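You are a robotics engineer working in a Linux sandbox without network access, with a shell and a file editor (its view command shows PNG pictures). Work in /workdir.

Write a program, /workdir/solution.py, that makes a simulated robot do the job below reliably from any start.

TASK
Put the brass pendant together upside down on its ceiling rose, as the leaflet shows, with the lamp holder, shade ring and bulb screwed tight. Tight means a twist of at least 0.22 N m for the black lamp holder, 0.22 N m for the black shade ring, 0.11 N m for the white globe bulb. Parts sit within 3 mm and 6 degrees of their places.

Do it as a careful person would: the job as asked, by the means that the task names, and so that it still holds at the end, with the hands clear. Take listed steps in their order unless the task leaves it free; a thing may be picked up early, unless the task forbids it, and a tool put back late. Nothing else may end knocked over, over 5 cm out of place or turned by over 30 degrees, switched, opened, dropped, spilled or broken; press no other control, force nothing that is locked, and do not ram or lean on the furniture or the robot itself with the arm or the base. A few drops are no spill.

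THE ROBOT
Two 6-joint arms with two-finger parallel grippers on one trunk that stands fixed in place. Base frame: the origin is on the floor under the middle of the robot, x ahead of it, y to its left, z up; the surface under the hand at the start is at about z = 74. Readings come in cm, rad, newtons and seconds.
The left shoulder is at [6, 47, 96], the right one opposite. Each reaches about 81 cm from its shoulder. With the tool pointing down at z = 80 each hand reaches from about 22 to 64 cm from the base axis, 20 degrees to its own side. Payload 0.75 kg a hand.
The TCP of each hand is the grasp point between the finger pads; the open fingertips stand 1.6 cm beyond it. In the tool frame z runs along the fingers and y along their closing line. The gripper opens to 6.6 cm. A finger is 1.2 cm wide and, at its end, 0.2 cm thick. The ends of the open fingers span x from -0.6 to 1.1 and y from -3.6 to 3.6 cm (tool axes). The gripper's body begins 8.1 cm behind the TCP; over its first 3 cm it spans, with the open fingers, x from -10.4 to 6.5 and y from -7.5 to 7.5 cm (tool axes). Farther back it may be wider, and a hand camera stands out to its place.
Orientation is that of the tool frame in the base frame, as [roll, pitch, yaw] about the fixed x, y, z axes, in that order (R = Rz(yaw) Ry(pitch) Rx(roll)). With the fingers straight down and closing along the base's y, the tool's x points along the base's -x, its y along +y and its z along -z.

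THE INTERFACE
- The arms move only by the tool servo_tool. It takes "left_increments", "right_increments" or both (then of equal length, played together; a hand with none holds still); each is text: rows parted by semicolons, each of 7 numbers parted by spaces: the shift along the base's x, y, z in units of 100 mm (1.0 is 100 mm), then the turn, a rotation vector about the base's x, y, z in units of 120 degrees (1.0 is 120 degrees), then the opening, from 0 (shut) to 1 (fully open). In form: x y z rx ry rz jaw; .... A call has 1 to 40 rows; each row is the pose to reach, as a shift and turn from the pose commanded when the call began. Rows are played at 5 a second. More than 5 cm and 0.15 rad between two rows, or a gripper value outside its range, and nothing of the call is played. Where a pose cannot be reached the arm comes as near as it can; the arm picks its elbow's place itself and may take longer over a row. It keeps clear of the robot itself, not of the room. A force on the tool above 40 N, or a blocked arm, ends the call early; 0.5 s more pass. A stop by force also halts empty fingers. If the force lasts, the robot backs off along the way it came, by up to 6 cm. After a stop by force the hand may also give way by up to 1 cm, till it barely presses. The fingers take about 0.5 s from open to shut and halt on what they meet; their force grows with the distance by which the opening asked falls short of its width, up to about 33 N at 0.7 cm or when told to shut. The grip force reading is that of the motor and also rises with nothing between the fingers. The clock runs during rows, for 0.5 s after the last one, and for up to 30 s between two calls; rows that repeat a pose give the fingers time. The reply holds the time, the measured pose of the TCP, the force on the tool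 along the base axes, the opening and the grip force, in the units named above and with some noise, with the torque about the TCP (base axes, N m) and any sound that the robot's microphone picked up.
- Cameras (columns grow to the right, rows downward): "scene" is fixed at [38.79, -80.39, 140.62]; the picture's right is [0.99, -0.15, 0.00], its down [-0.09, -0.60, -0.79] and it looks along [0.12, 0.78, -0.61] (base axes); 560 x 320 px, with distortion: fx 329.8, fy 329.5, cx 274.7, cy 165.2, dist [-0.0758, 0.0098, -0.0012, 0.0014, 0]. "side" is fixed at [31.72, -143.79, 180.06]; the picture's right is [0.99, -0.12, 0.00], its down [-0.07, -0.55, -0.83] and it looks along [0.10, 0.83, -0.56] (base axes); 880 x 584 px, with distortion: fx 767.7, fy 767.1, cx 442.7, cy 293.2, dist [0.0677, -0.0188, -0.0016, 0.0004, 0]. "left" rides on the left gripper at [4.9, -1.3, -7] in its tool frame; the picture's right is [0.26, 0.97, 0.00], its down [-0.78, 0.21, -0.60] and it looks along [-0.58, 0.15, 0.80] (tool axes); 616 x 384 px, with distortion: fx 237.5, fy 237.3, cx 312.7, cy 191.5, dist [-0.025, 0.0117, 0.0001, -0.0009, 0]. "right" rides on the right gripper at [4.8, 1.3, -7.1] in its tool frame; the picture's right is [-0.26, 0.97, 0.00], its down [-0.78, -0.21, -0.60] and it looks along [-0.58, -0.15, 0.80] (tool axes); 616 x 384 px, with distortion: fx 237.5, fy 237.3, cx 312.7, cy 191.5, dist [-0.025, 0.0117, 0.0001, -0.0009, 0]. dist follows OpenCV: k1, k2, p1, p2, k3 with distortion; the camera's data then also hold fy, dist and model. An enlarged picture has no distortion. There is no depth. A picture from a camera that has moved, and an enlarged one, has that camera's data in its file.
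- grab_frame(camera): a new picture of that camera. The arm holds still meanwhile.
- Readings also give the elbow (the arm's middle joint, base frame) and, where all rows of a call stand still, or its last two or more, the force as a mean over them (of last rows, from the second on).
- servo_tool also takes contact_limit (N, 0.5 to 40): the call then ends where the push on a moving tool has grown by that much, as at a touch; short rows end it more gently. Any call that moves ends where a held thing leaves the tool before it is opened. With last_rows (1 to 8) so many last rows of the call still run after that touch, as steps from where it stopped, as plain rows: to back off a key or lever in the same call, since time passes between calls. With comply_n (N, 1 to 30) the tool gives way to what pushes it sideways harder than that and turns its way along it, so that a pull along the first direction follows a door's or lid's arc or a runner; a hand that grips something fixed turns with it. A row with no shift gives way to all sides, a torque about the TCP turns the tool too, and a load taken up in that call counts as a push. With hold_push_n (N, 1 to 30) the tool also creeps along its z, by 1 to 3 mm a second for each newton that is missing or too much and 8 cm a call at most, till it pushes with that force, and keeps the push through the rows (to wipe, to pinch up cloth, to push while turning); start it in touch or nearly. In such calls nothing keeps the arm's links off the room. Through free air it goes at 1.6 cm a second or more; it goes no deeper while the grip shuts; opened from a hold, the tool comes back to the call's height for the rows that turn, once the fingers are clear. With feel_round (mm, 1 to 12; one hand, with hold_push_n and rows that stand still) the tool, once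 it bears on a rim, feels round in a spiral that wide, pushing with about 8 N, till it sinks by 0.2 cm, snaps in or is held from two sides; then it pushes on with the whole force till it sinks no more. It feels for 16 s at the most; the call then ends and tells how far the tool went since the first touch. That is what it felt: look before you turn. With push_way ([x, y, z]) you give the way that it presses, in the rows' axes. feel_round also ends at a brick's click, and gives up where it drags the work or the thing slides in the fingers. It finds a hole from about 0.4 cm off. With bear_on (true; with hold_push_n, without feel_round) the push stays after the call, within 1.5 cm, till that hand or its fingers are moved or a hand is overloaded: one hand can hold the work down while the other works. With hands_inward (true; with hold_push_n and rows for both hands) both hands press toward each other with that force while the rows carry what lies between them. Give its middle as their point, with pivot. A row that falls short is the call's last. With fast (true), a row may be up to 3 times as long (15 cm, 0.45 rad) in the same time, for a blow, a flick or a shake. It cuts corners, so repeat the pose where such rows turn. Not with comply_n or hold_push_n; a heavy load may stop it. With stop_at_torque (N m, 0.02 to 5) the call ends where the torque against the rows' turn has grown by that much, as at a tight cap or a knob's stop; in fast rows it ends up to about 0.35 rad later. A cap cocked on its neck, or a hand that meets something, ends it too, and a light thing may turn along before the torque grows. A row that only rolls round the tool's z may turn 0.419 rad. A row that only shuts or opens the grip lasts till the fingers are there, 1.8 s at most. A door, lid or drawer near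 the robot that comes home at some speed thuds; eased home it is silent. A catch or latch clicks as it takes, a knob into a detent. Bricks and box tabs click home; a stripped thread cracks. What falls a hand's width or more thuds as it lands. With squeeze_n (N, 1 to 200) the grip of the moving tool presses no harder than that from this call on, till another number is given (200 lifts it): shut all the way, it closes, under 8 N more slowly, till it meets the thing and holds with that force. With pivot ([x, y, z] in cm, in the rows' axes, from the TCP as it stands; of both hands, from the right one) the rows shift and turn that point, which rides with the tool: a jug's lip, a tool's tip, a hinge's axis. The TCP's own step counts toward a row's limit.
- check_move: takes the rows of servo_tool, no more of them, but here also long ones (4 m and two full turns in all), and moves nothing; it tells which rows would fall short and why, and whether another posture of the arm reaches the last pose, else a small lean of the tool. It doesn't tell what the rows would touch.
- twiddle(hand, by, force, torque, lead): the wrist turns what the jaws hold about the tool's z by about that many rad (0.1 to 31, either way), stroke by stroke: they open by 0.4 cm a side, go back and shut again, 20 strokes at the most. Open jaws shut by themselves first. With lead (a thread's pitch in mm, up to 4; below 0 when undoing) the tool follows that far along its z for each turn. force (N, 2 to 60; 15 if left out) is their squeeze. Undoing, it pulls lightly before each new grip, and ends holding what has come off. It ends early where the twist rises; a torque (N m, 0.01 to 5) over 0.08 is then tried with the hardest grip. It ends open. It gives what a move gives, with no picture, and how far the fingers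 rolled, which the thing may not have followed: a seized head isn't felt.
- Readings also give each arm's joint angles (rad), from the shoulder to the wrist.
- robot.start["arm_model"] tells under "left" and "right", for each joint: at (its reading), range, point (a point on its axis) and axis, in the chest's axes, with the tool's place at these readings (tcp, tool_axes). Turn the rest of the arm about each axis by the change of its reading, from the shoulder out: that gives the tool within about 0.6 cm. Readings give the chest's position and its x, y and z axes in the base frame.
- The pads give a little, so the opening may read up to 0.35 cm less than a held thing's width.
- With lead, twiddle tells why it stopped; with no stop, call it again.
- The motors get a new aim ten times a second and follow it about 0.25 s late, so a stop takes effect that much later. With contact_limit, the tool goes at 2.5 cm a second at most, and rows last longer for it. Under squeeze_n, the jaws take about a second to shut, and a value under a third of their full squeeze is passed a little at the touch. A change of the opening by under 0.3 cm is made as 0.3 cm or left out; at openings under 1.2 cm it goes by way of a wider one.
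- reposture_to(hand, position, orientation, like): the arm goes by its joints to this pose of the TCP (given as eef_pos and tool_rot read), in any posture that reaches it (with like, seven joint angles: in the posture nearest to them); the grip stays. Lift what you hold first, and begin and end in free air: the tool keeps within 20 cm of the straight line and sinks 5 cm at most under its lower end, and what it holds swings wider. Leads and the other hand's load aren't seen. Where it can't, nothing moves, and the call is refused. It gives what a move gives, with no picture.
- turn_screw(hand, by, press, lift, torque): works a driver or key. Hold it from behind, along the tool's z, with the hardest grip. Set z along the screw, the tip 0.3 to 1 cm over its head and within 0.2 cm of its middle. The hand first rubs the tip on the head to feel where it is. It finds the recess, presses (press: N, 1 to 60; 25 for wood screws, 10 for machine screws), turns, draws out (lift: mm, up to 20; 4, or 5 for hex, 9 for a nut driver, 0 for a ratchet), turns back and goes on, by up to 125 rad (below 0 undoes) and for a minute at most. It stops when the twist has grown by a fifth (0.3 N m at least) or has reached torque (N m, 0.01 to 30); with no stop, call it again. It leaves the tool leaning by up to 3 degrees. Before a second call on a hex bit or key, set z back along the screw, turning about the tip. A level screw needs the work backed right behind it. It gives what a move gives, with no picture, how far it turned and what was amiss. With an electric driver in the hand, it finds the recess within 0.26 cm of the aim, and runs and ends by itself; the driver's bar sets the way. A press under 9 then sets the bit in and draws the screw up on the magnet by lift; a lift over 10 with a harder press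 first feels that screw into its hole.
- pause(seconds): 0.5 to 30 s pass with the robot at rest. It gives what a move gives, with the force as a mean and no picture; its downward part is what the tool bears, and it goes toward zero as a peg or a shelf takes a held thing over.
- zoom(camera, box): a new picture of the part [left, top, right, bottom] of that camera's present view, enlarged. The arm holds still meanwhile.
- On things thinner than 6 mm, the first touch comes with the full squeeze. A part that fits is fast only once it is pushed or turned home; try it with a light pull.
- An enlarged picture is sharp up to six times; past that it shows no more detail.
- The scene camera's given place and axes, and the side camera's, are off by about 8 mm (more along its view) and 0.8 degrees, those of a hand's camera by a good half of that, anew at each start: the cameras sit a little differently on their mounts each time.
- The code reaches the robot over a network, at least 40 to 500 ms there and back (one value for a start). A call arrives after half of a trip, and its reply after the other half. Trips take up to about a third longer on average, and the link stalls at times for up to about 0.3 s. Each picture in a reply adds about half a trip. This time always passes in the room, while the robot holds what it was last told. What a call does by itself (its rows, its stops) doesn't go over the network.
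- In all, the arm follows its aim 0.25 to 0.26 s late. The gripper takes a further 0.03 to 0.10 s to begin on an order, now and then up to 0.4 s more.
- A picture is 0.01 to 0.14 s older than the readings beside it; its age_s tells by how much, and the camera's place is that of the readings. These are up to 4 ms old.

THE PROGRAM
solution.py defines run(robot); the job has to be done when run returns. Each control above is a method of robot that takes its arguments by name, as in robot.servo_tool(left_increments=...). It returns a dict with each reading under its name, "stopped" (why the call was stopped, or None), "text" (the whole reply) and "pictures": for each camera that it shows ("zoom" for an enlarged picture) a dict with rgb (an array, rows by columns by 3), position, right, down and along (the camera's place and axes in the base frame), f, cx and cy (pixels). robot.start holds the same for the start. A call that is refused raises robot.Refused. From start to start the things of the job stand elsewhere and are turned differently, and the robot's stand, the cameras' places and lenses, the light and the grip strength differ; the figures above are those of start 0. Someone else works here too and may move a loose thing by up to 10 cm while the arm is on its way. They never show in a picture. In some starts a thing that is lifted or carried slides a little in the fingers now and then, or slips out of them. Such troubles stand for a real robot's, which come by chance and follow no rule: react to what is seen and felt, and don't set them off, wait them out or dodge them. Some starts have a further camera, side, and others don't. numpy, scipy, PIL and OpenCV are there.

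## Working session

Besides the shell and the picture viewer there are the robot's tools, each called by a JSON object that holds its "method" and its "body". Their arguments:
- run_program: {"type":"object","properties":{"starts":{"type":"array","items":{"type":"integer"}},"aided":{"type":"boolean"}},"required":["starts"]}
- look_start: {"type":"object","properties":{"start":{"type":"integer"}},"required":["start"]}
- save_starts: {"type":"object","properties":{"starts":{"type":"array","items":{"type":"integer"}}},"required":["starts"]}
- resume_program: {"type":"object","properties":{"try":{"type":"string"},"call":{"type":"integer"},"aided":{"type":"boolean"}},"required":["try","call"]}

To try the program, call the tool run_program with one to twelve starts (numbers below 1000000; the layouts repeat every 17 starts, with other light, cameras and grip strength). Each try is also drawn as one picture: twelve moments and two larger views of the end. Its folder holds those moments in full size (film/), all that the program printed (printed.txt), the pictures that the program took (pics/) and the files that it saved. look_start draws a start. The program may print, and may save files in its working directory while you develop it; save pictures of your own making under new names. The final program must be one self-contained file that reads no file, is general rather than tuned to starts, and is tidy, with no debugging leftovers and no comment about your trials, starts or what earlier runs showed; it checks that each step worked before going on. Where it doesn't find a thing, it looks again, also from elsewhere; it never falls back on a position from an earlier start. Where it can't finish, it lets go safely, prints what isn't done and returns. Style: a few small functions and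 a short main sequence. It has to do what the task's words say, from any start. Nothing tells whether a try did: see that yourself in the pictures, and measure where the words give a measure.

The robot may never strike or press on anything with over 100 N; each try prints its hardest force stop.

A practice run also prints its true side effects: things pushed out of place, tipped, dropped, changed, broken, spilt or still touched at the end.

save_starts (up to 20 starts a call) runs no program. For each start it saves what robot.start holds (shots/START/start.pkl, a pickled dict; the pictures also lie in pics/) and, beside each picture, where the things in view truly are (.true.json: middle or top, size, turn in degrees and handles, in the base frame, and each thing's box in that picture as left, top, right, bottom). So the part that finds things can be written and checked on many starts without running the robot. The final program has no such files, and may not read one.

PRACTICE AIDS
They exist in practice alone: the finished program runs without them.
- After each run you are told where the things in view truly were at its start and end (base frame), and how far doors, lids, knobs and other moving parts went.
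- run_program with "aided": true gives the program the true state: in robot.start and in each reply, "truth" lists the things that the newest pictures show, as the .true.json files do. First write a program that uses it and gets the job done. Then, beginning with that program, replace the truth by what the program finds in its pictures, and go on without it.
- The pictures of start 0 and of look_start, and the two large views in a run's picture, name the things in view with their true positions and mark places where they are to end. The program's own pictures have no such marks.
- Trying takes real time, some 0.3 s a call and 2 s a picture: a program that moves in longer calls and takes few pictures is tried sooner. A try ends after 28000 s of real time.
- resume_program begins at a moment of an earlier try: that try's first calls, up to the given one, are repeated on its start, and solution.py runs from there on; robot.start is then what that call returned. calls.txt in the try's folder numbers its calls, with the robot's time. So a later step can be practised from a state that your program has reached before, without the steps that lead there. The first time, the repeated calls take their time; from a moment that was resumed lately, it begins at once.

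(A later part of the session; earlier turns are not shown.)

```bash
cd /workdir && cat src/e_edges.py src/f_hand.py
```

```text
# ---------------------------------------------------------------- shapes, and fitting their edges to pictures

class Shape:
    """Turned bodies on one axis, each a closed (radius, height) outline, and one convex body between flat faces.

    Circles and globes (radius, height) and lines are the crisp edges by which pictures show it."""

    CELL, ROUGH = 0.02, 0.1

    def __init__(self, bodies=(), circles=(), lines=(), faces=((0, 0, 0, -99),), globes=()):
        self.globes = globes
        self.bodies = [np.array(body, float) for body in bodies]
        self.circles = np.array(circles, float).reshape(-1, 2)
        self.lines = np.array(lines, float).reshape(-1, 2, 3)
        self.faces = np.array(faces, float)
        self.radius, self.height = np.vstack(self.bodies + [(0, 0)]).max(0)
        self.solid = cv2.erode(self.section(self.CELL, 3), np.ones((5, 5)))
        self.around = cv2.distanceTransform(1 - self.section(self.ROUGH, 120), cv2.DIST_L2, 5) * self.ROUGH

    def section(self, cell, border):
        image = np.zeros((int(self.height / cell) + border, int(self.radius / cell) + border), np.uint8)
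        for body in self.bodies:
            cv2.fillPoly(image, [(body / cell).round().astype(np.int32)], 1)
        return image

    def plus(self, other, height):
        return Shape(self.bodies + [body + (0, height) for body in other.bodies],
                     np.vstack([self.circles, other.circles + (0, height)]), self.lines, self.faces)

    def core(self):
        """Points well inside the first body."""
        middle = self.bodies[0].mean(0)
        return np.vstack([drum(radius, height, height)[::4] for radius, height in (self.bodies[0] + middle) / 2])

    def distance(self, points):
        cells = np.stack([points[..., 2], length(points[..., :2])], -1) / self.ROUGH
        cells = cells.round().astype(int).clip(0, np.array(self.around.shape) - 1)
        turned = np.hypot(self.around[cells[..., 0], cells[..., 1]], np.minimum(points[..., 2], 0))
        return np.minimum(turned, (points @ self.faces[:, :3].T - self.faces[:, 3]).max(-1))

    def hides(self, points, eye):
        along = points[:, None] + unit(eye - points)[:, None] * np.r_[0.05:3:0.06, 3:20:0.1][:, None]
        cells = np.dstack([length(along[..., :2]), along[..., 2]]) / self.CELL
        return sample(self.solid, cells, cv2.INTER_NEAREST).any(1)

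    def edges(self, eye):
        """Points on the edges that show from eye, and the edges' directions there."""
        points, ways, lines = [], [], list(self.lines)
        for radius, height in self.circles:
            angles = np.linspace(0, 2 * np.pi, int(16 + 16 * min(radius, 5)), endpoint=False)
            points.append(np.c_[radius * np.cos(angles), radius * np.sin(angles), 0 * angles + height])
            ways.append(np.c_[-np.sin(angles), np.cos(angles), 0 * angles])
        for radius, height in self.globes:
            sine = radius / length(eye - height * Z)
            rim = drum(radius * np.sqrt(1 - sine ** 2), radius * sine, radius * sine) @ swing(Z, eye - height * Z).T
            points.append(rim + height * Z)
            ways.append(unit(np.cross(rim, eye - height * Z)))
        for body in self.bodies:
            for (r0, z0), (r1, z1) in zip(body, body[1:]):
                grazing = (r0 + (eye[2] - z0) * (r1 - r0) / (z1 - z0)) / length(eye[:2]) if z1 > z0 + 0.12 else 1
                for side in (-1, 1) if abs(grazing) < 1 else ():
                    angle = np.arctan2(eye[1], eye[0]) + side * np.arccos(grazing)
                    lines.append(np.array([(r0, 0, z0), (r1, 0, z1)]) @ turn(angle * Z).T)
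        for start, end in lines:
            count = int(np.clip(6 * length(np.cross(end - start, unit(eye - start))), 1, 24))
            points.append(start + np.outer((np.arange(count) + 0.5) / count, end - start))
            ways.append(np.tile(unit(end - start), (count, 1)))
        points, ways = np.vstack(points), np.vstack(ways)
        seen = ~self.hides(points, eye)
        return points[seen], ways[seen]


def slab(half, height):
    corners = [(half, half, height), (-half, half, height), (-half, -half, height), (half, -half, height)]
    return list(zip(corners, np.roll(corners, 1, 0))), [(*way, half) for way in (X, -X, Y, -Y)] + [(*Z, height)]


def hoop(inner, outer, height):
    return [(inner, 0), (outer, 0), (outer, height), (inner, height)]


GLOBE = 4.85  # height of the middle of the bulb's globe
SHAPES = {
    "rose": Shape([[(0, 0), (5.5, 0), (5.5, 1.8), (5.5, 3.1), (5.2, 3.55), (2, 3.8), (0.5, 3.8), (0.48, 12), (0.38, 12.1),
                    (0, 12.1)]], [(5.5, 1.8), (5.5, 3.1), (0.38, 12.1)], *slab(9.5, 1.8)),
    "collar": Shape([[(0.565, 0), (2, 0), (2, 0.9), (1.45, 1.6), (0.565, 1.6)]],
                    [(2, 0), (2, 0.9), (1.45, 1.6), (0.565, 1.6), (0.565, 0)]),
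    "sleeve": Shape([hoop(0.58, 1.45, 4)], [(1.45, 0.05), (1.45, 3.95), (0.58, 3.9), (0.58, 0.1)]),
    "boss": Shape([[(0.565, 0), (1.45, 0), (2.7, 0.6), (2.7, 1.6), (0.565, 1.6)]],
                  [(2.7, 0.6), (2.7, 1.6), (0.565, 1.6), (1.45, 0), (0.565, 0)]),
    "holder": Shape([[(0, 0), (2.5, 0), (2.5, 1.2), (1.95, 1.2), (1.95, 4.6), (1.52, 4.6), (1.38, 4.45), (1.38, 2), (0, 2)]],
                    [(2.5, 0.05), (2.5, 1.15), (1.95, 4.55), (1.52, 4.6), (1.38, 4.45)]),
    "shade": Shape([[(2.08, 0), (4.5, 0), (6.5, 1), (7.9, 2.6), (8.5, 4.02), (8.42, 4.12), (7.7, 2.7), (6.35, 1.2),
                     (4.45, 0.14), (2.08, 0.14)]], [(8.42, 4.12), (2.08, 0.14)]),
    "washer": Shape([hoop(2.08, 2.7, 0.8)], [(2.7, 0), (2.7, 0.8), (2.08, 0.72), (2.08, 0.08)]),
    "ring": Shape([hoop(1.99, 2.7, 1.2)], [(2.68, 0.04), (2.68, 1.16), (1.99, 1.12), (1.99, 0.08)]),
    "bulb": Shape([[(0, 0), (1.1, 0), (1.3, 0.4), (1.3, 1.7), (1.55, 1.7), (1.58, 2.5)]
                   + [(2.25 * np.cos(a), GLOBE + 2.25 * np.sin(a)) for a in np.linspace(-0.68, np.pi / 2, 20)]],
                  [(1.1, 0), (1.55, 1.7)], globes=[(2.25, GLOBE)]),
    "block": Shape([hoop(1.4, 3.5, 2)], [(1.4, 2)], *slab(3.5, 2)),
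    "leaflet": Shape(faces=[(-0.89, 0, 0.45, 0), (*Y, 21), (*-Y, 21), (*Z, 26.5), (*X, 19.3)]),
}
STEM_END = Shape([[(0, 9), (0.5, 9), (0.5, 11), (0.47, 11), (0.47, 12), (0.38, 12.1), (0, 12.1)]], [(0.38, 12.1), (0.47, 12)])


def fingertips(opening):
    lines = np.array([[(0.82, 0, TIP), (-0.14, 0, TIP)], [(0.82, 0.21, TIP), (1.36, 1.15, -0.9)],
                      [(-0.14, 0, TIP), (-1.05, 0.26, -0.6)]])
    return Shape(lines=[(lines + opening / 2 * Y) * [1, side, 1] + 0.04 * Y for side in (-1, 1)])


class EdgeScan:
    """How sharply a picture changes across a shape's edges, to either side of where a pose puts them."""

    def __init__(self, shot, shape, pose, reach, covers=()):
        local, ways = shape.edges(carry(inverse(pose), shot.eye))
        points, ways = carry(pose, local), ways @ pose[:3, :3].T
        seen = shot.shows(points, covers)
        self.share, self.reach = seen.mean(), reach
        points, ways = points[seen], ways[seen]
        self.pixels = shot.project(points)
        along = unit(shot.project(points + 0.01 * ways) - self.pixels)
        self.across = along[:, ::-1] * (1, -1)
        pull = np.array([((shot.project(points + 0.01 * axis) - self.pixels) * self.across).sum(1) * 100
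                         for axis in (X, Y, Z)]).T
        self.slopes = np.c_[pull, np.cross(points - pose[:3, 3], pull)]
        line = self.pixels[:, None] + self.across[:, None] * np.arange(-reach - 1, reach + 2)[:, None]
        colours = np.mean([sample(shot.soft, line + k * along[:, None]) for k in (-3, -1.5, 0, 1.5, 3)], 0)
        clear = sample(shot.clear, line, cv2.INTER_NEAREST)
        self.sharpness = length(colours[:, 2:] - colours[:, :-2]) * clear[:, 2:] * clear[:, :-2]

    def nearest(self, window):
        """Per point, how many pixels off the likeliest edge lies, and how far to trust it (0 to 1)."""
        s = self.sharpness
        peaks = np.where((s[:, 1:-1] >= s[:, :-2]) & (s[:, 1:-1] > s[:, 2:]), s[:, 1:-1], 0)
        best = (peaks * np.exp(-0.5 * (np.arange(1 - self.reach, self.reach) / window) ** 2)).argmax(1)
        rows = np.arange(len(s))
        offset = best + 1 - self.reach + crest(s[rows, best], s[rows, best + 1], s[rows, best + 2]).clip(-1, 1)
        return offset, clarity(peaks[rows, best])


def clarity(sharpness):
    return sharpness ** 2 / (sharpness ** 2 + 0.6 ** 2)


def coarse_steps(scan, slack):
    """Yields the two distinct steps, within the slack, that lay the most edge points on edges."""
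    moves, sizes, modes = np.linalg.svd(scan.slopes @ slack, full_matrices=False)
    sizes = sizes[:3] * abs(moves[:, :3]).max(0) + 1e-9
    ranges = [np.linspace(-1, 1, 2 * n + 1)[:, None] * span / size * mode * (n > 0)
              for size, mode, most in zip(sizes, modes, (20, 20, 4))
              for span in [min(2.5 * size, scan.reach)] for n in [min(int(span / 1.5), most)]]
    trials = (ranges[0][:, None, None] + ranges[1][:, None] + ranges[2]).reshape(-1, 6)
    offsets = (trials @ (scan.slopes @ slack).T).round().astype(int) + scan.reach + 1
    worth = cv2.GaussianBlur(clarity(scan.sharpness / 2), (0, 1), max(1.0, scan.reach / 25))
    worth = np.pad(worth, ((0, 0), (1, 1)))[np.arange(len(worth)), offsets.clip(0, 2 * scan.reach + 2)]
    worth = worth.mean(1) * (1 - 0.01 * length(trials) ** 2)
    for _ in range(2):
        best = worth.argmax()
        yield slack @ trials[best]
        worth[abs(offsets - offsets[best]).max(1) < 6] = 0


def leeway(shift, angle, axes=np.eye(3)):
    """How far a pose may be off along and about some axes."""
    return np.kron(np.eye(2), axes) * np.r_[np.broadcast_to(shift, 3), np.broadcast_to(angle, 3)]


def refine(shots, shape, pose, guess, slack, covers):
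    for window in (5, 3, 2, 1.5, 1.5):
        scans = [EdgeScan(shot, shape, pose, 12, covers) for shot in shots]
        offset, trust = np.hstack([scan.nearest(window) for scan in scans])
        slopes = np.vstack([scan.slopes for scan in scans]) @ slack
        spent, step = np.linalg.pinv(slack) @ gap(guess, pose), np.zeros(6)
        for _ in range(4):
            weighted = slopes.T * trust / (1 + ((offset - slopes @ step) / (0.4 * window)) ** 2) / 4
            step = np.linalg.solve(weighted @ slopes + np.eye(6), weighted @ offset - spent)
        pose = nudged(pose, slack @ step)
    agree = trust / (1 + ((offset - slopes @ step) / 1.6) ** 4)
    return pose, agree.sum() / (len(agree) + 5) * min(1.0, 3 * max(scan.share for scan in scans))


def fit(shots, shape, guess, slack, covers=(), thorough=False):
    """The pose near the guess that best explains the pictures' edges, and the share of edges that bear it out."""
    distance = length(shots[0].eye - carry(guess, shape.height / 2 * Z))
    reach = int(np.clip(2.5 * np.linalg.norm(slack[:3], 2) * shots[0].focal[0] / distance, 12, 80))
    starts = []
    for seed in [guess] + [nudged(guess, step) for step in (*slack.T, *-slack.T) if thorough]:
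        scan = EdgeScan(shots[0], shape, seed, reach, covers)
        if scan.share > 0.12:
            starts += [seed] + [nudged(seed, step) for step in coarse_steps(scan, slack)]
    fits = [refine(shots, shape, start, guess, slack, covers) for start in starts]
    return max(fits, key=lambda found: found[1], default=(guess, 0.0))


# ---------------------------------------------------------------- moving a hand

# Balls (x, y, z, radius) that fill a finger, y counted outward from its pad, and the rest of the gripper.
FINGER_BALLS = np.array([(0, 0.1, 1.5, 0.15), (0.7, 0.1, 1.5, 0.15), (-0.4, 0.45, 0, 0.45), (0.8, 0.45, 0, 0.45),
                         (-1.1, 0.9, -2, 0.8), (1, 0.9, -2, 0.8), (-2.5, 1.5, -4.5, 1.2), (-0.4, 1.5, -4.5, 1.2),
                         (1.7, 1.5, -4.5, 1.2), (-2, 2, -7, 1.7), (1.2, 2, -7, 1.7)])
BODY_BALLS = np.array([(x, y, -10.3, 1.8) for x in (-1.8, 1.8) for y in range(-6, 7, 2)]
                      + [(x, y, z, 1.7) for x in (-10, -7.5, -5) for y in (-1.2, 1.2) for z in (-9.7, -12.5)]
                      + [(5.3, y, z, 1.7) for y in (-1.3, 1.3) for z in (-8.5, -11)]
                      + [(0, 0, z, 3.6) for z in (-14, -17, -20)])
REACH = 59.3  # of the wrist, from the shoulder
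STIFFNESS = 22000  # of the shoulder and the elbow, in N cm per rad
SAG = np.array([0, 0.02, 0.011, 0, 0, 0])  # how far the joints hang past their command
HOVER = 4.0
BLOCKED = 22  # an upward push, in N, beyond what the joints' friction feigns
STILL = np.zeros(6)


class Hand:
    def __init__(self, robot, side, readings):
        self.robot, self.side, self.readings = robot, side, readings
        self.sign = 1 if side == "left" else -1
        first = robot.start["pictures"][side]
        shoulder = np.add(robot.start["arm_model"][side]["point"][1], readings["chest position"])
        self.linkage = Linkage(shoulder, inverse(read_pose(readings, side)) @ camera_frame(first))
        self.first_shot = Shot(first, self.linkage)
        self.wood = wood_tone(self.first_shot)
        self.jaw, self.aim = FULL_OPEN, -Z  # the commanded opening, and direction of the tool
        self.load, self.hold = None, None  # what it holds, and that thing's pose in the tool frame

    @property
    def read(self):
        return read_pose(self.readings, self.side)

    @property
    def pose(self):
        return self.linkage.true(self.read)

    @property
    def opening(self):
        return self.readings[self.side + "_opening"]

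    @property
    def wrist_roll(self):
        return self.linkage.joints(self.read)[5]

    @property
    def twist(self):
        return -self.read[:3, 2] @ self.readings[self.side + "_moment"]

    @property
    def push(self):
        return self.readings[self.side + "_ft_force"][2]

    def grips(self, name):
        return max(EMPTY, PARTS[name].width - 0.7) < self.opening < PARTS[name].span + 0.4

    def range(self, places):
        return length(level(places - self.linkage.shoulder))

    def balls(self, pose, opening):
        """Centres and radii of balls that fill the fingers, the gripper and the forearm."""
        fingers = [(FINGER_BALLS + [0, opening / 2, 0, 0]) * [1, side, 1, 1] for side in (-1, 1)]
        balls = np.vstack(fingers + [BODY_BALLS])
        swivel, upper = self.linkage.joints(pose)[:2]
        elbow = self.linkage.shoulder + UPPER_ARM * turn(swivel * Z) @ turn(upper * Y) @ Z
        forearm = np.linspace(carry(pose, -HAND * Z), elbow, 10)
        return np.vstack([carry(pose, balls[:, :3]), forearm]), np.r_[balls[:, 3], np.full(len(forearm), 4.0)]

    def strain(self, pose):
        """How hard it is for the arm to take a pose and to hover over it; infinite if it cannot."""
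        pose = frame(-self.linkage.flaws[15:18]) @ pose
        stretch = length(self.linkage.wrist(pose) + [0 * Z, HOVER * Z]).max()
        if not 18 < stretch < REACH:
            return np.inf
        _, upper, _, twist, pitch, roll = self.linkage.joints(pose) - self.linkage.flaws[:6]
        if upper > 1.4 or abs(twist) > 1.3 or not 0.14 < pitch < 2.1 or abs(roll) > 2.85:
            return np.inf
        return ((max(0, stretch - 53, 28 - stretch) / 5) ** 2 + 0.3 * twist ** 2 + 0.05 * roll ** 2
                + 10 * max(0, 0.3 - pitch, stretch - REACH + 0.8))

    def play(self, steps, **options):
        rows = "; ".join(" ".join("%.5f" % value for value in (*step[:3] / 10, *step[3:] / np.radians(120),
                                                              self.jaw / FULL_OPEN)) for step in steps)
        reply = self.robot.servo_tool(**{self.side + "_increments": rows}, **options)
        self.readings.update(reply)
        self.aim = turn(steps[-1][3:]) @ self.aim
        if self.load and "left the tool" in (reply["stopped"] or ""):
            name, self.load = self.load, None
            raise Trouble("the %s slipped out of the fingers" % name)
        return reply["stopped"]

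    def nudge(self, shift, turning=(0, 0, 0)):
        self.play([np.r_[shift, turning]] * 2)

    def slacken(self):
        """Commands the pose in which the arm stays where it is without straining any way."""
        command = frame(self.linkage.shoulder) @ self.linkage.chain(self.linkage.joints(self.read) - SAG)
        self.aim = command[:3, 2]
        self.readings.update(self.robot.reposture_to(
            hand=self.side, position=command[:3, 3].tolist(), like=self.readings[self.side + "_joint angles"],
            orientation=Rotation.from_matrix(command[:3, :3]).as_euler("xyz").tolist()))

    def roll(self, angle, pace, **options):
        """Turns the wrist's last joint alone; a positive angle screws in."""
        rows = int(abs(angle) / pace) + 1
        return self.play([np.r_[0, 0, 0, self.aim * angle * (row + 1) / rows] for row in range(rows)], **options)

    def lean_on(self, force):
        """Winds up the shoulder and the elbow so that the tool, held fast, presses straight down."""
        joints = self.linkage.joints(self.read)
        levers = np.r_[0, np.cumsum(np.sin(np.cumsum(joints[1:3]))[::-1] * (FOREARM, UPPER_ARM))[::-1], 0, 0, 0]
        step = gap(self.linkage.chain(joints), self.linkage.chain(joints + levers * force / STIFFNESS))
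        self.play(np.outer([0.3, 0.6, 1], step))

    def follow(self, path):
        """Plays poses as read, one a row."""
        for first in range(0, len(path), 20):
            start = path[first - 1] if first else self.read
            stopped = self.play([gap(start, pose) for pose in path[first:first + 20]])
            if stopped:
                raise Trouble("the %s hand was %s" % (self.side, stopped))

    def line(self, start, goal, pace=2.0):
        """The poses as read that lead straight from one pose to another."""
        start = self.linkage.read(start)
        step = gap(start, self.linkage.read(goal))
        rows = int(max(length(step[:3]) / pace, length(step[3:]) / 0.12) + 0.98)
        return [nudged(start, step * (row + 1) / rows) for row in range(rows)]

    def arc(self, start, goal):
        """The poses as read through which the joints turn evenly from one pose to another."""
        start, goal = (self.linkage.joints(self.linkage.read(pose)) for pose in (start, goal))
        rows = 2
        while True:
            path = [frame(self.linkage.shoulder) @ self.linkage.chain(j) for j in np.linspace(start, goal, rows + 1)]
            steps = np.array([gap(*pair) for pair in zip(path, path[1:])])
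            excess = max(length(steps[:, :3]).max() / 3.0, length(steps[:, 3:]).max() / 0.13)
            if excess <= 1:
                return path[1:]
            rows = int(rows * excess) + 1

    def go(self, goal, pace=2.0):
        self.follow(self.line(self.pose, goal, pace))

    def lower(self, goal, step=0.4, margin=1.4):
        """Comes down to a pose in small, corrected steps, in which the joints' friction always acts the same way.

        It ends early where something bears the hand, which has to be within a margin over the goal."""
        if self.pose[2, 3] > goal[2, 3] + 3.3:
            self.go(raised(goal, 2.5), 0.8)
        heights = [self.pose[2, 3] - goal[2, 3]]
        while heights[-1] > 0.12 and len(heights) < 35:
            self.play([gap(self.read, self.linkage.read(raised(goal, max(heights[-1] - step, -0.03))))])
            heights.append(self.pose[2, 3] - goal[2, 3])
            if self.push > BLOCKED or len(heights) > 3 and heights[-4] - step / 2 < heights[-1] < 0.95:
                break
        note('   lower', gap(self.pose, goal)[:3], np.degrees(gap(self.pose, goal)[3:]), np.array(heights), self.push, v=2)  #DEV
        if heights[-1] > margin:
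            self.rise()
            raise Trouble("something is in the way under the %s hand" % self.side)

    def rise(self, height=HOVER):
        goal = raised(self.pose, height)
        for _ in range(2):
            if self.pose[2, 3] < goal[2, 3] - 1:
                self.go(goal, 1.0)

    def wiggle(self, goal, rows=10, radius=0.4):
        """Goes to a near pose in narrowing circles, which keeps the joints from sticking."""
        step = gap(self.read, self.linkage.read(goal))
        shares = np.arange(1, rows + 1) / rows
        self.play([step * min(1, 1.6 * share) + radius * min(1, 1.4 * (1 - share)) * np.r_[turn(1.3 * row * Z)[0], 0, 0, 0]
                   for row, share in enumerate(shares)])

    def set_jaw(self, opening, **options):
        self.jaw = float(np.clip(opening, 0, FULL_OPEN))
        self.play([STILL] * 3, **options)

    def sees(self, points, poses):
        """The share of some points that the camera would see past the fingers and the load, from each of some poses."""
        view = copy.copy(self.first_shot)
        view.opening, view.clear = self.opening, view.clear.copy()
        view.update()
        load = [(SHAPES[self.load], view.tool @ self.hold)]
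        return [view.shows(carry(view.tool @ inverse(pose), points), load).mean() for pose in poses]

    def shoot(self):
        return Shot(self.robot.grab_frame(camera=self.side)["pictures"][self.side], self.linkage, self.opening)

    def close_up(self, points):
        pixels = self.first_shot.project(points, self.pose @ self.linkage.camera())
        size = self.first_shot.size
        low = np.clip(pixels.min(0), 0, size - 40)
        high = np.clip(pixels.max(0), low + 40, size)
        reply = self.robot.zoom(camera=self.side, box=[int(value) for value in (*low, *high)])
        return Shot(reply["pictures"]["zoom"], self.linkage, self.opening)

    def colour_share(self, shot, points, colour, covers):
        """The share of some points that have a colour in a picture; none, if most are out of its sight."""
        seen = shot.shows(points, covers)
        if seen.mean() < 0.25:
            return 0.0
        return has_colour(sample(tones(shot) - self.wood, shot.project(points[seen])), colour).mean()

    def sight_fingers(self):
        """Ties the camera's place on the gripper to the fingertips in its picture."""
        shot = self.close_up(carry(self.pose, drum(4.6, 0, TIP) * [0.5, 1, 1]))
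        shot.clear[1:-1, 1:-1] = 1
        pose, agreement = fit([shot], fingertips(self.opening), shot.tool, leeway(0.3, 1e-5))
        note('fingers', self.side, agreement, carry(inverse(pose), shot.tool[:3, 3]))  #DEV
        if agreement > 0.55:
            self.linkage.tips = carry(inverse(shot.pose) @ pose, TIP * Z)
```

```bash
cd /workdir && cat src/g_plan.py src/h_find.py
```

```text
# ---------------------------------------------------------------- what stands where, and planning round it

# Width where gripped, width that the fingers have to pass, height of the grip, how far up the pads it lies;
# then, over the table, the top of what takes the part and its seat.
Part = namedtuple("Part", "width span grip depth mouth seat")
PARTS = {
    "collar": Part(4.0, 4.0, 0.6, 0.45, 12.1, 3.8),
    "sleeve": Part(2.9, 2.9, 2.4, 0.7, 12.1, 5.4),
    "boss": Part(5.4, 5.4, 1.05, 0.6, 12.1, 9.4),
    "holder": Part(3.9, 5.0, 3.0, 0.8, 12.1, 11.0),
    "shade": Part(0.2, 1.6, 3.3, 0.8, 15.6, 12.2),
    "washer": Part(5.4, 5.4, 0.5, 0.4, 15.6, 12.45),
    "ring": Part(5.4, 5.4, 0.65, 0.45, 15.6, 13.3),
    "bulb": Part(4.5, 4.5, GLOBE, 1.1, 15.6, 13.85),
    "rose": Part(1.0, 1.0, 5.4, 0.8, None, None),
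}
FLANGE = 0.6  # height of the grip on a holder that stands on its head
ORDER = list(PARTS)[:-1]
# The twist that counts as tight (N m), the advance in a turn, and how far over its seat the thread begins.
Thread = namedtuple("Thread", "twist pitch run")
THREADS = {"holder": Thread(0.22, 0.1, 0.4), "ring": Thread(0.22, 0.2, 0.6), "bulb": Thread(0.11, 0.36, 1.1)}
RIM, RIM_SLOPE = 8.1, np.radians(19)  # radius of the shade's wall where it is gripped, and its angle from upright
LEANS = np.radians([0, 12, -12, 22, -22, 31, -31, 40, -40, 45, 50, 55])
PLATFORM = Shape(faces=[(*X, 16.0), (*Z, 88.0)])
ARM_FOOT = Shape([hoop(0, 7.5, 15)])


class Bench:
    def __init__(self, hands):
        self.hands = hands
        self.things, self.built, self.shots = {}, [], []
        self.turned, self.tight = dict.fromkeys(THREADS, 0.0), []
        self.proud = {name: thread.run for name, thread in THREADS.items()}  # how far each has yet to run down
        self.room = None  # per cell of the table's map, how far its edge or the nearest strange thing is
        self.mapped = False  # whether that map was made with all things accounted for

    def unfinished(self):
        return [name for name in ORDER if name not in (self.tight if name in THREADS else self.built)]

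    def on_stem(self, height):
        return raised(self.things["rose"], height)

    def seat(self, name):
        """How high over the table a part sits on the stem, as far as it has been screwed down."""
        return PARTS[name].seat + self.proud.get(name, 0)

    def stack(self):
        shape = SHAPES["rose"]
        for name in self.built:
            shape = shape.plus(SHAPES[name], self.seat(name))
        return shape

    def ceiling(self, ignoring=()):
        return max([TABLE + SHAPES["rose"].height] + [pose[2, 3] + shape.height for shape, pose in self.solids(ignoring)])

    def move_rose(self, pose):
        self.things["rose"] = pose
        self.things.update({name: self.on_stem(self.seat(name)) for name in self.built})

    def solids(self, ignoring=()):
        return [(SHAPES[name], pose) for name, pose in self.things.items() if name not in ignoring]

    def clearance(self, points, ignoring=()):
        robot = [(PLATFORM, frame())] + [(ARM_FOOT, frame(hand.linkage.shoulder - 10 * Z)) for hand in self.hands]
        return np.min([shape.distance(carry(inverse(pose), points)) for shape, pose in self.solids(ignoring) + robot], 0)

    def effort(self, hand, pose, opening, ignoring):
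        """How awkward it is to come down to a pose; infinite if the arm cannot, or would touch something."""
        strain = hand.strain(pose)
        if strain == np.inf:
            return strain
        centres, radii = hand.balls(pose, opening)
        bulk = radii > 1
        spare = self.clearance(centres + np.arange(0, 15, 2.5)[:, None, None] * Z, ignoring) - radii - 0.5 * bulk
        spare = min(spare.min(), (centres[:, 2] - TABLE - radii)[bulk].min())
        return strain + 3 * max(0, 1.5 - spare) ** 2 if spare > 0.2 else np.inf

    def easiest(self, hand, options, opening, ignoring):
        """Yields the feasible ones of some (cost, tool pose), cheapest first, with their efforts added to the costs."""
        queue = sorted((cost + hand.strain(tool), index, cost, tool) for index, (cost, tool) in enumerate(options))
        while queue and queue[0][0] < np.inf:
            total, index, cost, tool = heapq.heappop(queue)
            if cost is None:
                yield total, tool
            else:
                heapq.heappush(queue, (cost + self.effort(hand, tool, opening, ignoring), index, None, tool))

    def grasps(self, hand, name, price=lambda hold: 0):
        """Yields the ways for a hand to take a thing, easiest first, one for each slant of the thing in the fingers."""
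        pose, slants = self.things[name], set()
        ignoring = [name] + self.built * (name == "rose")
        perched = self.clearance(middle_of(name, pose), ignoring) < 2
        tools = grasp_poses(name, raised(pose, 0.25 * perched))
        options = [(4 * (np.pi - tilt(tool)) ** 2 + price(inverse(tool) @ pose), tool) for tool in tools]
        for effort, tool in self.easiest(hand, options, loose_opening(name), ignoring):
            slant = tuple((pose[:3, 2] @ tool[:3, :3]).round(1))
            if slant not in slants:
                slants.add(slant)
                yield effort, tool

    def mounting(self, hand, name, hold):
        """The easiest way to bring a held part onto the stem: its effort, and the tool's pose at the mouth."""
        part = PARTS[name]
        tools = [self.on_stem(part.seat + 1.1) @ frame(axes=turn(yaw * Z)) @ inverse(hold) for yaw in YAWS]
        options = [(hand.strain(raised(tool, part.mouth - part.seat - 1.1)), tool) for tool in tools]
        for effort, tool in self.easiest(hand, options, loose_opening(name), set(ORDER) - {"shade"} | {name}):
            return effort, raised(tool, part.mouth - part.seat - 1.1)
        return np.inf, None

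    def mounting_grasp(self, hand, name):
        """The best grasp from which a part can go straight onto the stem, and the effort of both."""
        best = (np.inf, None)
        for effort, tool in self.grasps(hand, name, lambda hold: slant_price(name, hold)):
            if effort < best[0]:
                best = cheapest([best, (effort + self.mounting(hand, name, inverse(tool) @ self.things[name])[0], tool)])
            if best[0] < effort + 1.5:
                break
        return best

    def spots(self, name, margin):
        """Places with more than that much room on the table; how far the other things are from each, and its room."""
        room = self.room[::3, ::3]
        places = plane(MAP_CELL)[::3, ::3][room > margin]
        return places, self.clearance(places + [[Z], [4 * Z]], [name]).min(0), room[room > margin]

    def route(self, hand, goal):
        """Poses as read that lead up and across, and those that lead down to a goal, by the way that leaves the most room."""
        cargo = np.zeros((0, 3))
        if hand.load:
            cargo = carry(hand.hold, drum(SHAPES[hand.load].radius, 0, SHAPES[hand.load].height))
        ceiling = self.ceiling([hand.load]) + 2.5

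        def aloft(pose, reach=REACH - 0.3, extra=0):
            centres, radii = hand.balls(pose, hand.opening)
            lowest = np.r_[(centres[:, 2] - radii)[:-9], carry(pose, cargo)[:, 2]].min()
            pose = raised(pose, max(0, ceiling + extra - lowest))
            wrist = hand.linkage.wrist(hand.linkage.read(pose))
            excess = length(wrist[:2]) - np.sqrt(max(reach ** 2 - wrist[2] ** 2, 400))
            return frame(-max(excess, 0) * unit(level(wrist))) @ pose

        def spare(read):
            pose = hand.linkage.true(read)
            centres, radii = hand.balls(pose, hand.opening)
            points = np.vstack([centres, carry(pose, cargo)])
            return (self.clearance(points, [hand.load]) - np.r_[radii, np.zeros(len(cargo))]).min()

        ways = []
        for detour in ((), (48, 0), (38, 0), (45, 7), (38, 12)):
            stops = [aloft(hand.pose), aloft(hand.pose, *detour), aloft(goal, *detour), aloft(goal)]
            across = hand.line(*stops[:2]) + hand.arc(*stops[1:3]) + hand.line(*stops[2:])
            ways.append((min(map(spare, across)), across))
            if ways[-1][0] > 2:
                break
        across = max(ways, key=lambda way: way[0])[1]
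        note('   route', [round(way[0], 1) for way in ways], v=2)  #DEV
        return hand.line(hand.pose, stops[0]) + across, hand.line(stops[-1], goal)


def cheapest(options, otherwise=(np.inf, None)):
    return min(options, key=lambda option: option[0], default=otherwise)


def slant_price(name, hold):
    """What a part's slant in the fingers costs on the stem; the camera has to see the bulb's cap past its globe."""
    if hold[2, 2] > -0.5 or name == "bulb" and hold[0, 2] > 0:
        return np.inf
    return 6 * (np.pi - tilt(hold)) ** 2


def ready_opening(name):
    return min(FULL_OPEN, PARTS[name].span + 3.0)


def loose_opening(name):
    return min(FULL_OPEN, PARTS[name].span + 1.6)


def pinch(name, spot, axes):
    """The tool's pose with the pads round a spot and the fingertips above the table."""
    pose = frame(spot - axes @ (0.25, 0, TIP - PARTS[name].depth), axes)
    lowest = carry(pose, [(x, side * loose_opening(name) / 2, TIP) for x in (-0.2, 0.85) for side in (-1, 1)])[:, 2].min()
    return raised(pose, max(0, TABLE + 0.12 - lowest))


def grasp_poses(name, pose):
    axis = pose[:3, 2]
    spot = carry(pose, (FLANGE if name == "holder" and axis[2] < -0.7 else PARTS[name].grip) * Z)
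    for yaw, lean in itertools.product(YAWS + heading(axis), LEANS):
        axes = tool_axes(yaw, lean)
        if name == "shade":
            axes = swing(Z, axis) @ axes
            for outward in (axes[:, 1], -axes[:, 1]):
                yield pinch(name, spot + RIM * outward, turn(RIM_SLOPE * np.cross(axis, outward)) @ axes)
        elif abs(axes[:, 1] @ axis) < 0.3:
            if name != "bulb":
                axes = swing(axes[:, 1], np.cross(axis, np.cross(axes[:, 1], axis))) @ axes
            for sideways in (0, -0.3, 0.3) if abs(axis[2]) < 0.5 else (0,):
                yield pinch(name, spot, turn(sideways * axis) @ axes)


# ---------------------------------------------------------------- finding the things on the table

MAP_CELL = 0.4
FARTHEST = 76  # ahead of the robot; no hand gets at what lies beyond
# Each thing's colour, and the tilts in degrees at which it can rest, the usual one first.
LOOKS = {
    "rose": ("walnut", [0]), "shade": ("white", [0]), "block": ("pine", [0]), "washer": ("red", [0, 90]),
    "holder": ("black", [0, 99, 180]), "ring": ("black", [0, 90, 180]), "boss": ("brass", [0, 90, 180]),
    "collar": ("brass", [0, 90, 180]), "sleeve": ("walnut", [0, 90]), "bulb": ("white", [78]),
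}
FLAT, PERCHED = leeway([0.35, 0.35, 0.03], [1e-4, 1e-4, 0.1]), leeway(0.4, 0.2)
LEAFLET_FOOT = Shape(faces=[(*-X, 0), (*X, 3), (*Y, 21), (*-Y, 21)])


class TopView:
    """What some pictures show on a level plane at a height over the table."""

    def __init__(self, shots, height):
        grid = plane(MAP_CELL, TABLE + height)
        self.tones = np.array([sample(against_wood(shot), shot.project(grid)) for shot in shots])
        rays = [grid - np.float32(shot.eye) for shot in shots]
        weights = np.array([(ray[..., 2] / length(ray) ** 2) ** 2 * shot.shows(grid) for ray, shot in zip(rays, shots)])
        self.weights = weights / (weights.sum(0) + 1e-12)

    def share(self, colour):
        return (has_colour(self.tones, colour) * self.weights).sum(0)


def table_top(view):
    """The cells of bare wood, and those of the whole top."""
    wood = cv2.medianBlur(np.uint8(view.share("wood") > 0.4), 7)
    joined = cv2.morphologyEx(wood, cv2.MORPH_OPEN, np.ones((9, 9)))
    patches = [outline for outline in cv2.findContours(joined, cv2.RETR_EXTERNAL, cv2.CHAIN_APPROX_SIMPLE)[0]
               if cv2.contourArea(outline) * MAP_CELL ** 2 > 500]
    if not patches:
        raise Trouble("the table does not show")
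    return wood, cv2.fillConvexPoly(np.zeros_like(wood), cv2.convexHull(np.vstack(patches)), 1)


def resting(shape, lean, yaw):
    """The pose of a shape that rests at a tilt on the level z = 0, its middle over the origin."""
    axes = turn(yaw * Z) @ turn(lean * Y)
    lowest = (np.vstack(shape.bodies) @ (-abs(np.sin(lean)), np.cos(lean))).min()
    return frame(-level(axes[:, 2]) * shape.height / 2 - lowest * Z, axes)


def blotches(share, shape, poses, allowed):
    """Yields the scores and poses, best first, at which a map of one colour shows the footprint of a shape."""
    half = int((np.max(np.r_[shape.radius, shape.height / 2, 1.5 * shape.faces[:, 3]]) + 2.5) / MAP_CELL)
    cells = np.stack(np.mgrid[-half:half + 1, -half:half + 1, 0:11], -1) * MAP_CELL
    scores = []
    for pose in poses:
        away = shape.distance(carry(inverse(pose), cells)).min(-1)
        inside, around = (cv2.filter2D(share, -1, zone / zone.sum()) for zone in (away < 0.05, abs(away - 1.1) < 0.5))
        scores.append(inside * (1 - around) * allowed)
    which, scores = np.argmax(scores, 0), np.max(scores, 0)
    places = plane(MAP_CELL)
    while scores.max() > 0.33:
        cell = np.unravel_index(scores.argmax(), scores.shape)
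        yield scores[cell], frame(places[cell]) @ poses[which[cell]]
        scores[length(places - places[cell]) < 3] = 0


def clearest(shots, points, covers):
    """Some pictures in the order of how well they show some points."""
    return sorted(shots, key=lambda shot: -shot.shows(points, covers).mean() ** 3 / length(shot.eye - points.mean(0)))


def borne_out(shots, shape, guess, slack, covers, turns):
    """Fits a shape, turned about its middle in so many ways, to the pictures that show it best."""
    outline = carry(guess, drum(shape.radius, 0, shape.height))
    middle, shots = outline.mean(0), clearest(shots, outline, [])
    guesses = [frame(middle, turn(yaw * Z)) @ frame(-middle) @ guess for yaw in YAWS[::len(YAWS) // turns]]
    fits = [fit(shots[lead:4] + shots[:lead], shape, pose, slack, covers) for pose in guesses for lead in (0, 1)]
    return max(fits, key=lambda found: found[1])


def candidates(shots, share, name, allowed, covers, height=0):
    """Yields the poses that a thing may have at a height over the table, each after how sure it is and its name."""
    shape, slack, best = SHAPES[name], PERCHED if height else FLAT, 0
    for rank, lean in enumerate(np.radians(LOOKS[name][1])):
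        lying = np.sin(lean) > 0.1
        yaws = YAWS if lying else YAWS[:12] / 2 if len(shape.lines) else [0]
        poses = [resting(shape, lean, yaw) for yaw in yaws]
        for score, guess in itertools.islice(blotches(share, shape, poses, allowed), 3):
            if score > best:
                pose, agreement = borne_out(shots, shape, raised(guess, height), slack, covers, 1 + lying)
                CANDS.append((name, round(np.degrees(lean)), score, agreement, pose))  #DEV
                if agreement > 0.58:
                    sure = np.sqrt(score) * agreement * (0.92 if rank else 1)
                    best = max(best, sure)
                    yield sure, name, pose


def find_shaded_rose(bench, shots):
    """Finds the rose by the shade on its stem, which hides it from above."""
    seat = bench.seat("shade")
    shades = candidates(shots, TopView(shots, seat + 3.5).share("white"), "shade", 1, [], seat)
    for _, _, shade in itertools.islice(shades, 1):
        foot = (*shade[:2, 3], TABLE)
        rose, _ = borne_out(shots, SHAPES["rose"], frame(foot), FLAT, [(SHAPES["shade"], shade)], len(YAWS))
        bench.things["rose"] = frame(foot, rose[:3, :3])


def find_leaflet(bench, share):
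    nearness = 1.5 - plane(MAP_CELL)[..., 0] / 100
    turns = [frame(axes=turn(yaw * Z)) for yaw in np.radians(np.arange(-30, 31, 2))]
    for _, pose in itertools.islice(blotches(share, LEAFLET_FOOT, turns, nearness), 1):
        bench.things["leaflet"] = pose @ frame(0.8 * X)
        CANDS.append(('leaflet', 0, _, 1, pose))  #DEV


def find_things(bench, shots):
    """Puts those things that show in some pictures on the bench's list, and maps the room on the table."""
    view = TopView(shots, 1.4)
    wood, top = table_top(view)
    if "leaflet" not in bench.things:
        find_leaflet(bench, view.share("white") * top)
    area = (bench.room > 0 if bench.mapped else top) * (plane(MAP_CELL)[..., 0] < FARTHEST)
    if "holder" in bench.built:
        find_shaded_rose(bench, shots)
    for names in (list(LOOKS)[:3], list(LOOKS)[3:]):
        free = area * (bench.clearance(plane(MAP_CELL, TABLE + 1)) > 0.3)
        options = [option for name in names if name not in [*bench.things, *bench.built]
                   for option in candidates(shots, view.share(LOOKS[name][0]) * free, name, free, bench.solids())]
        for _, name, pose in sorted(options, key=lambda option: -option[0]):
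            if name not in bench.things and all(length(middle_of(name, pose) - middle_of(*other)) > 2.5
                                                for other in bench.things.items()):
                bench.things[name] = pose
        if "rose" in bench.things:
            bench.move_rose(bench.things["rose"])
    if not bench.mapped:
        known = np.minimum(*(bench.clearance(plane(MAP_CELL, TABLE + height)) for height in (1, 4))) < 4
        bench.room = cv2.distanceTransform(top & (wood | known), cv2.DIST_L2, 5) * MAP_CELL
        bench.mapped = len(bench.things) == len(SHAPES)


def middle_of(name, pose):
    return carry(pose, SHAPES[name].height / 2 * Z)


# ---------------------------------------------------------------- finding a part that has fallen onto something

def edge_map(shot, colour, known):
    """Per pixel, how clear an edge of a colour runs near it in each of six directions, known things' edges apart."""
    down, right = np.gradient(2 * shot.soft, axis=(0, 1))
    slopes = np.dstack([length(down * np.cos(angle) - right * np.sin(angle)) for angle in YAWS[:12:2]])
    steepest = slopes.max(-1, keepdims=True) + 1e-6
    wanted = shot.clear * (blur(has_colour(against_wood(shot), colour), 2) > 0.1)
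    for shape, pose in known:
        points = carry(pose, shape.edges(carry(inverse(pose), shot.eye))[0])
        for pixel in shot.project(points[shot.shows(points, known)]).round().astype(int).tolist():
            cv2.circle(wanted, pixel, 3, 0, -1)
    return blur(cv2.dilate(clarity(steepest) * (slopes / steepest) ** 6 * wanted[..., None], np.ones((3, 3))), 2)


def edge_scores(shot, edges, shape, pose, shifts):
    """How well a picture's edge map bears out a shape at each of some shifts from a pose."""
    local, ways = shape.edges(carry(inverse(pose), shot.eye))
    along = shot.project(carry(pose, local + 0.01 * ways)) - shot.project(carry(pose, local))
    directions = (heading(along.T) / YAWS[2]).round().astype(int) % 6
    return sample(edges, shot.project(carry(pose, local) + shifts[:, None]))[:, range(len(local)), directions].mean(1)


def attitudes(name, middle):
    """Yields the poses of a part turned about its middle in every way that looks different."""
    for lean in YAWS[:7 if name in ("sleeve", "washer", "ring") else 13:2]:
        for yaw in np.linspace(0, 2 * np.pi, 1 + int(14 * np.sin(lean)), endpoint=False):
            yield frame(middle, turn(yaw * Z) @ turn(lean * Y)) @ frame(-SHAPES[name].height / 2 * Z)


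def perches(bench, shots, name, covers):
    """Yields scores, rough poses of a part near other things, and the pictures that show those best."""
    shape, maps = SHAPES[name], {shot: edge_map(shot, LOOKS[name][0], covers) for shot in shots}
    cube = np.array(list(itertools.product(np.linspace(-1.6, 1.6, 5), repeat=3)))
    centres = np.vstack([plane(4, TABLE + height)[bench.room[::10, ::10] > 2] for height in np.arange(2.6, 17, 4)])
    for centre in centres[bench.clearance(centres - Z, ["leaflet"]) < shape.radius + 1.5]:
        views = clearest(shots, centre + cube[::15], covers)[:3]
        if all(sample(maps[shot], shot.project(centre + 2 * cube)).max() > 0.3 for shot in views):
            for pose in attitudes(name, centre):
                scores = sum(edge_scores(shot, maps[shot], shape, pose, cube) for shot in views)
                yield scores.max(), frame(cube[scores.argmax()]) @ pose, views


def find_perched(bench, shots, name):
    """The pose of a part that lies on or against something else."""
    shape, covers = SHAPES[name], bench.solids(["leaflet"])
    if name == "shade":
        fits = [(pose, 0.6 + sure) for sure, _, pose
                in candidates(shots, TopView(shots, 1.9).share("white"), name, bench.room > 0, covers, 0.9)]
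    else:
        guesses = heapq.nlargest(70, perches(bench, shots, name, covers), key=lambda guess: guess[0])
        fits = [fit(views, shape, guess, PERCHED, covers) for _, guess, views in guesses]
    doubt, pose = cheapest((1 - agreement + 0.5 * np.mean(bench.clearance(carry(pose, shape.core())) <= 0), pose)
                           for pose, agreement in fits)
    CANDS.append(fits); note('  perched', name, doubt)  #DEV
    if doubt > 0.4:
        raise Trouble("the %s does not show" % name)
    return pose
```

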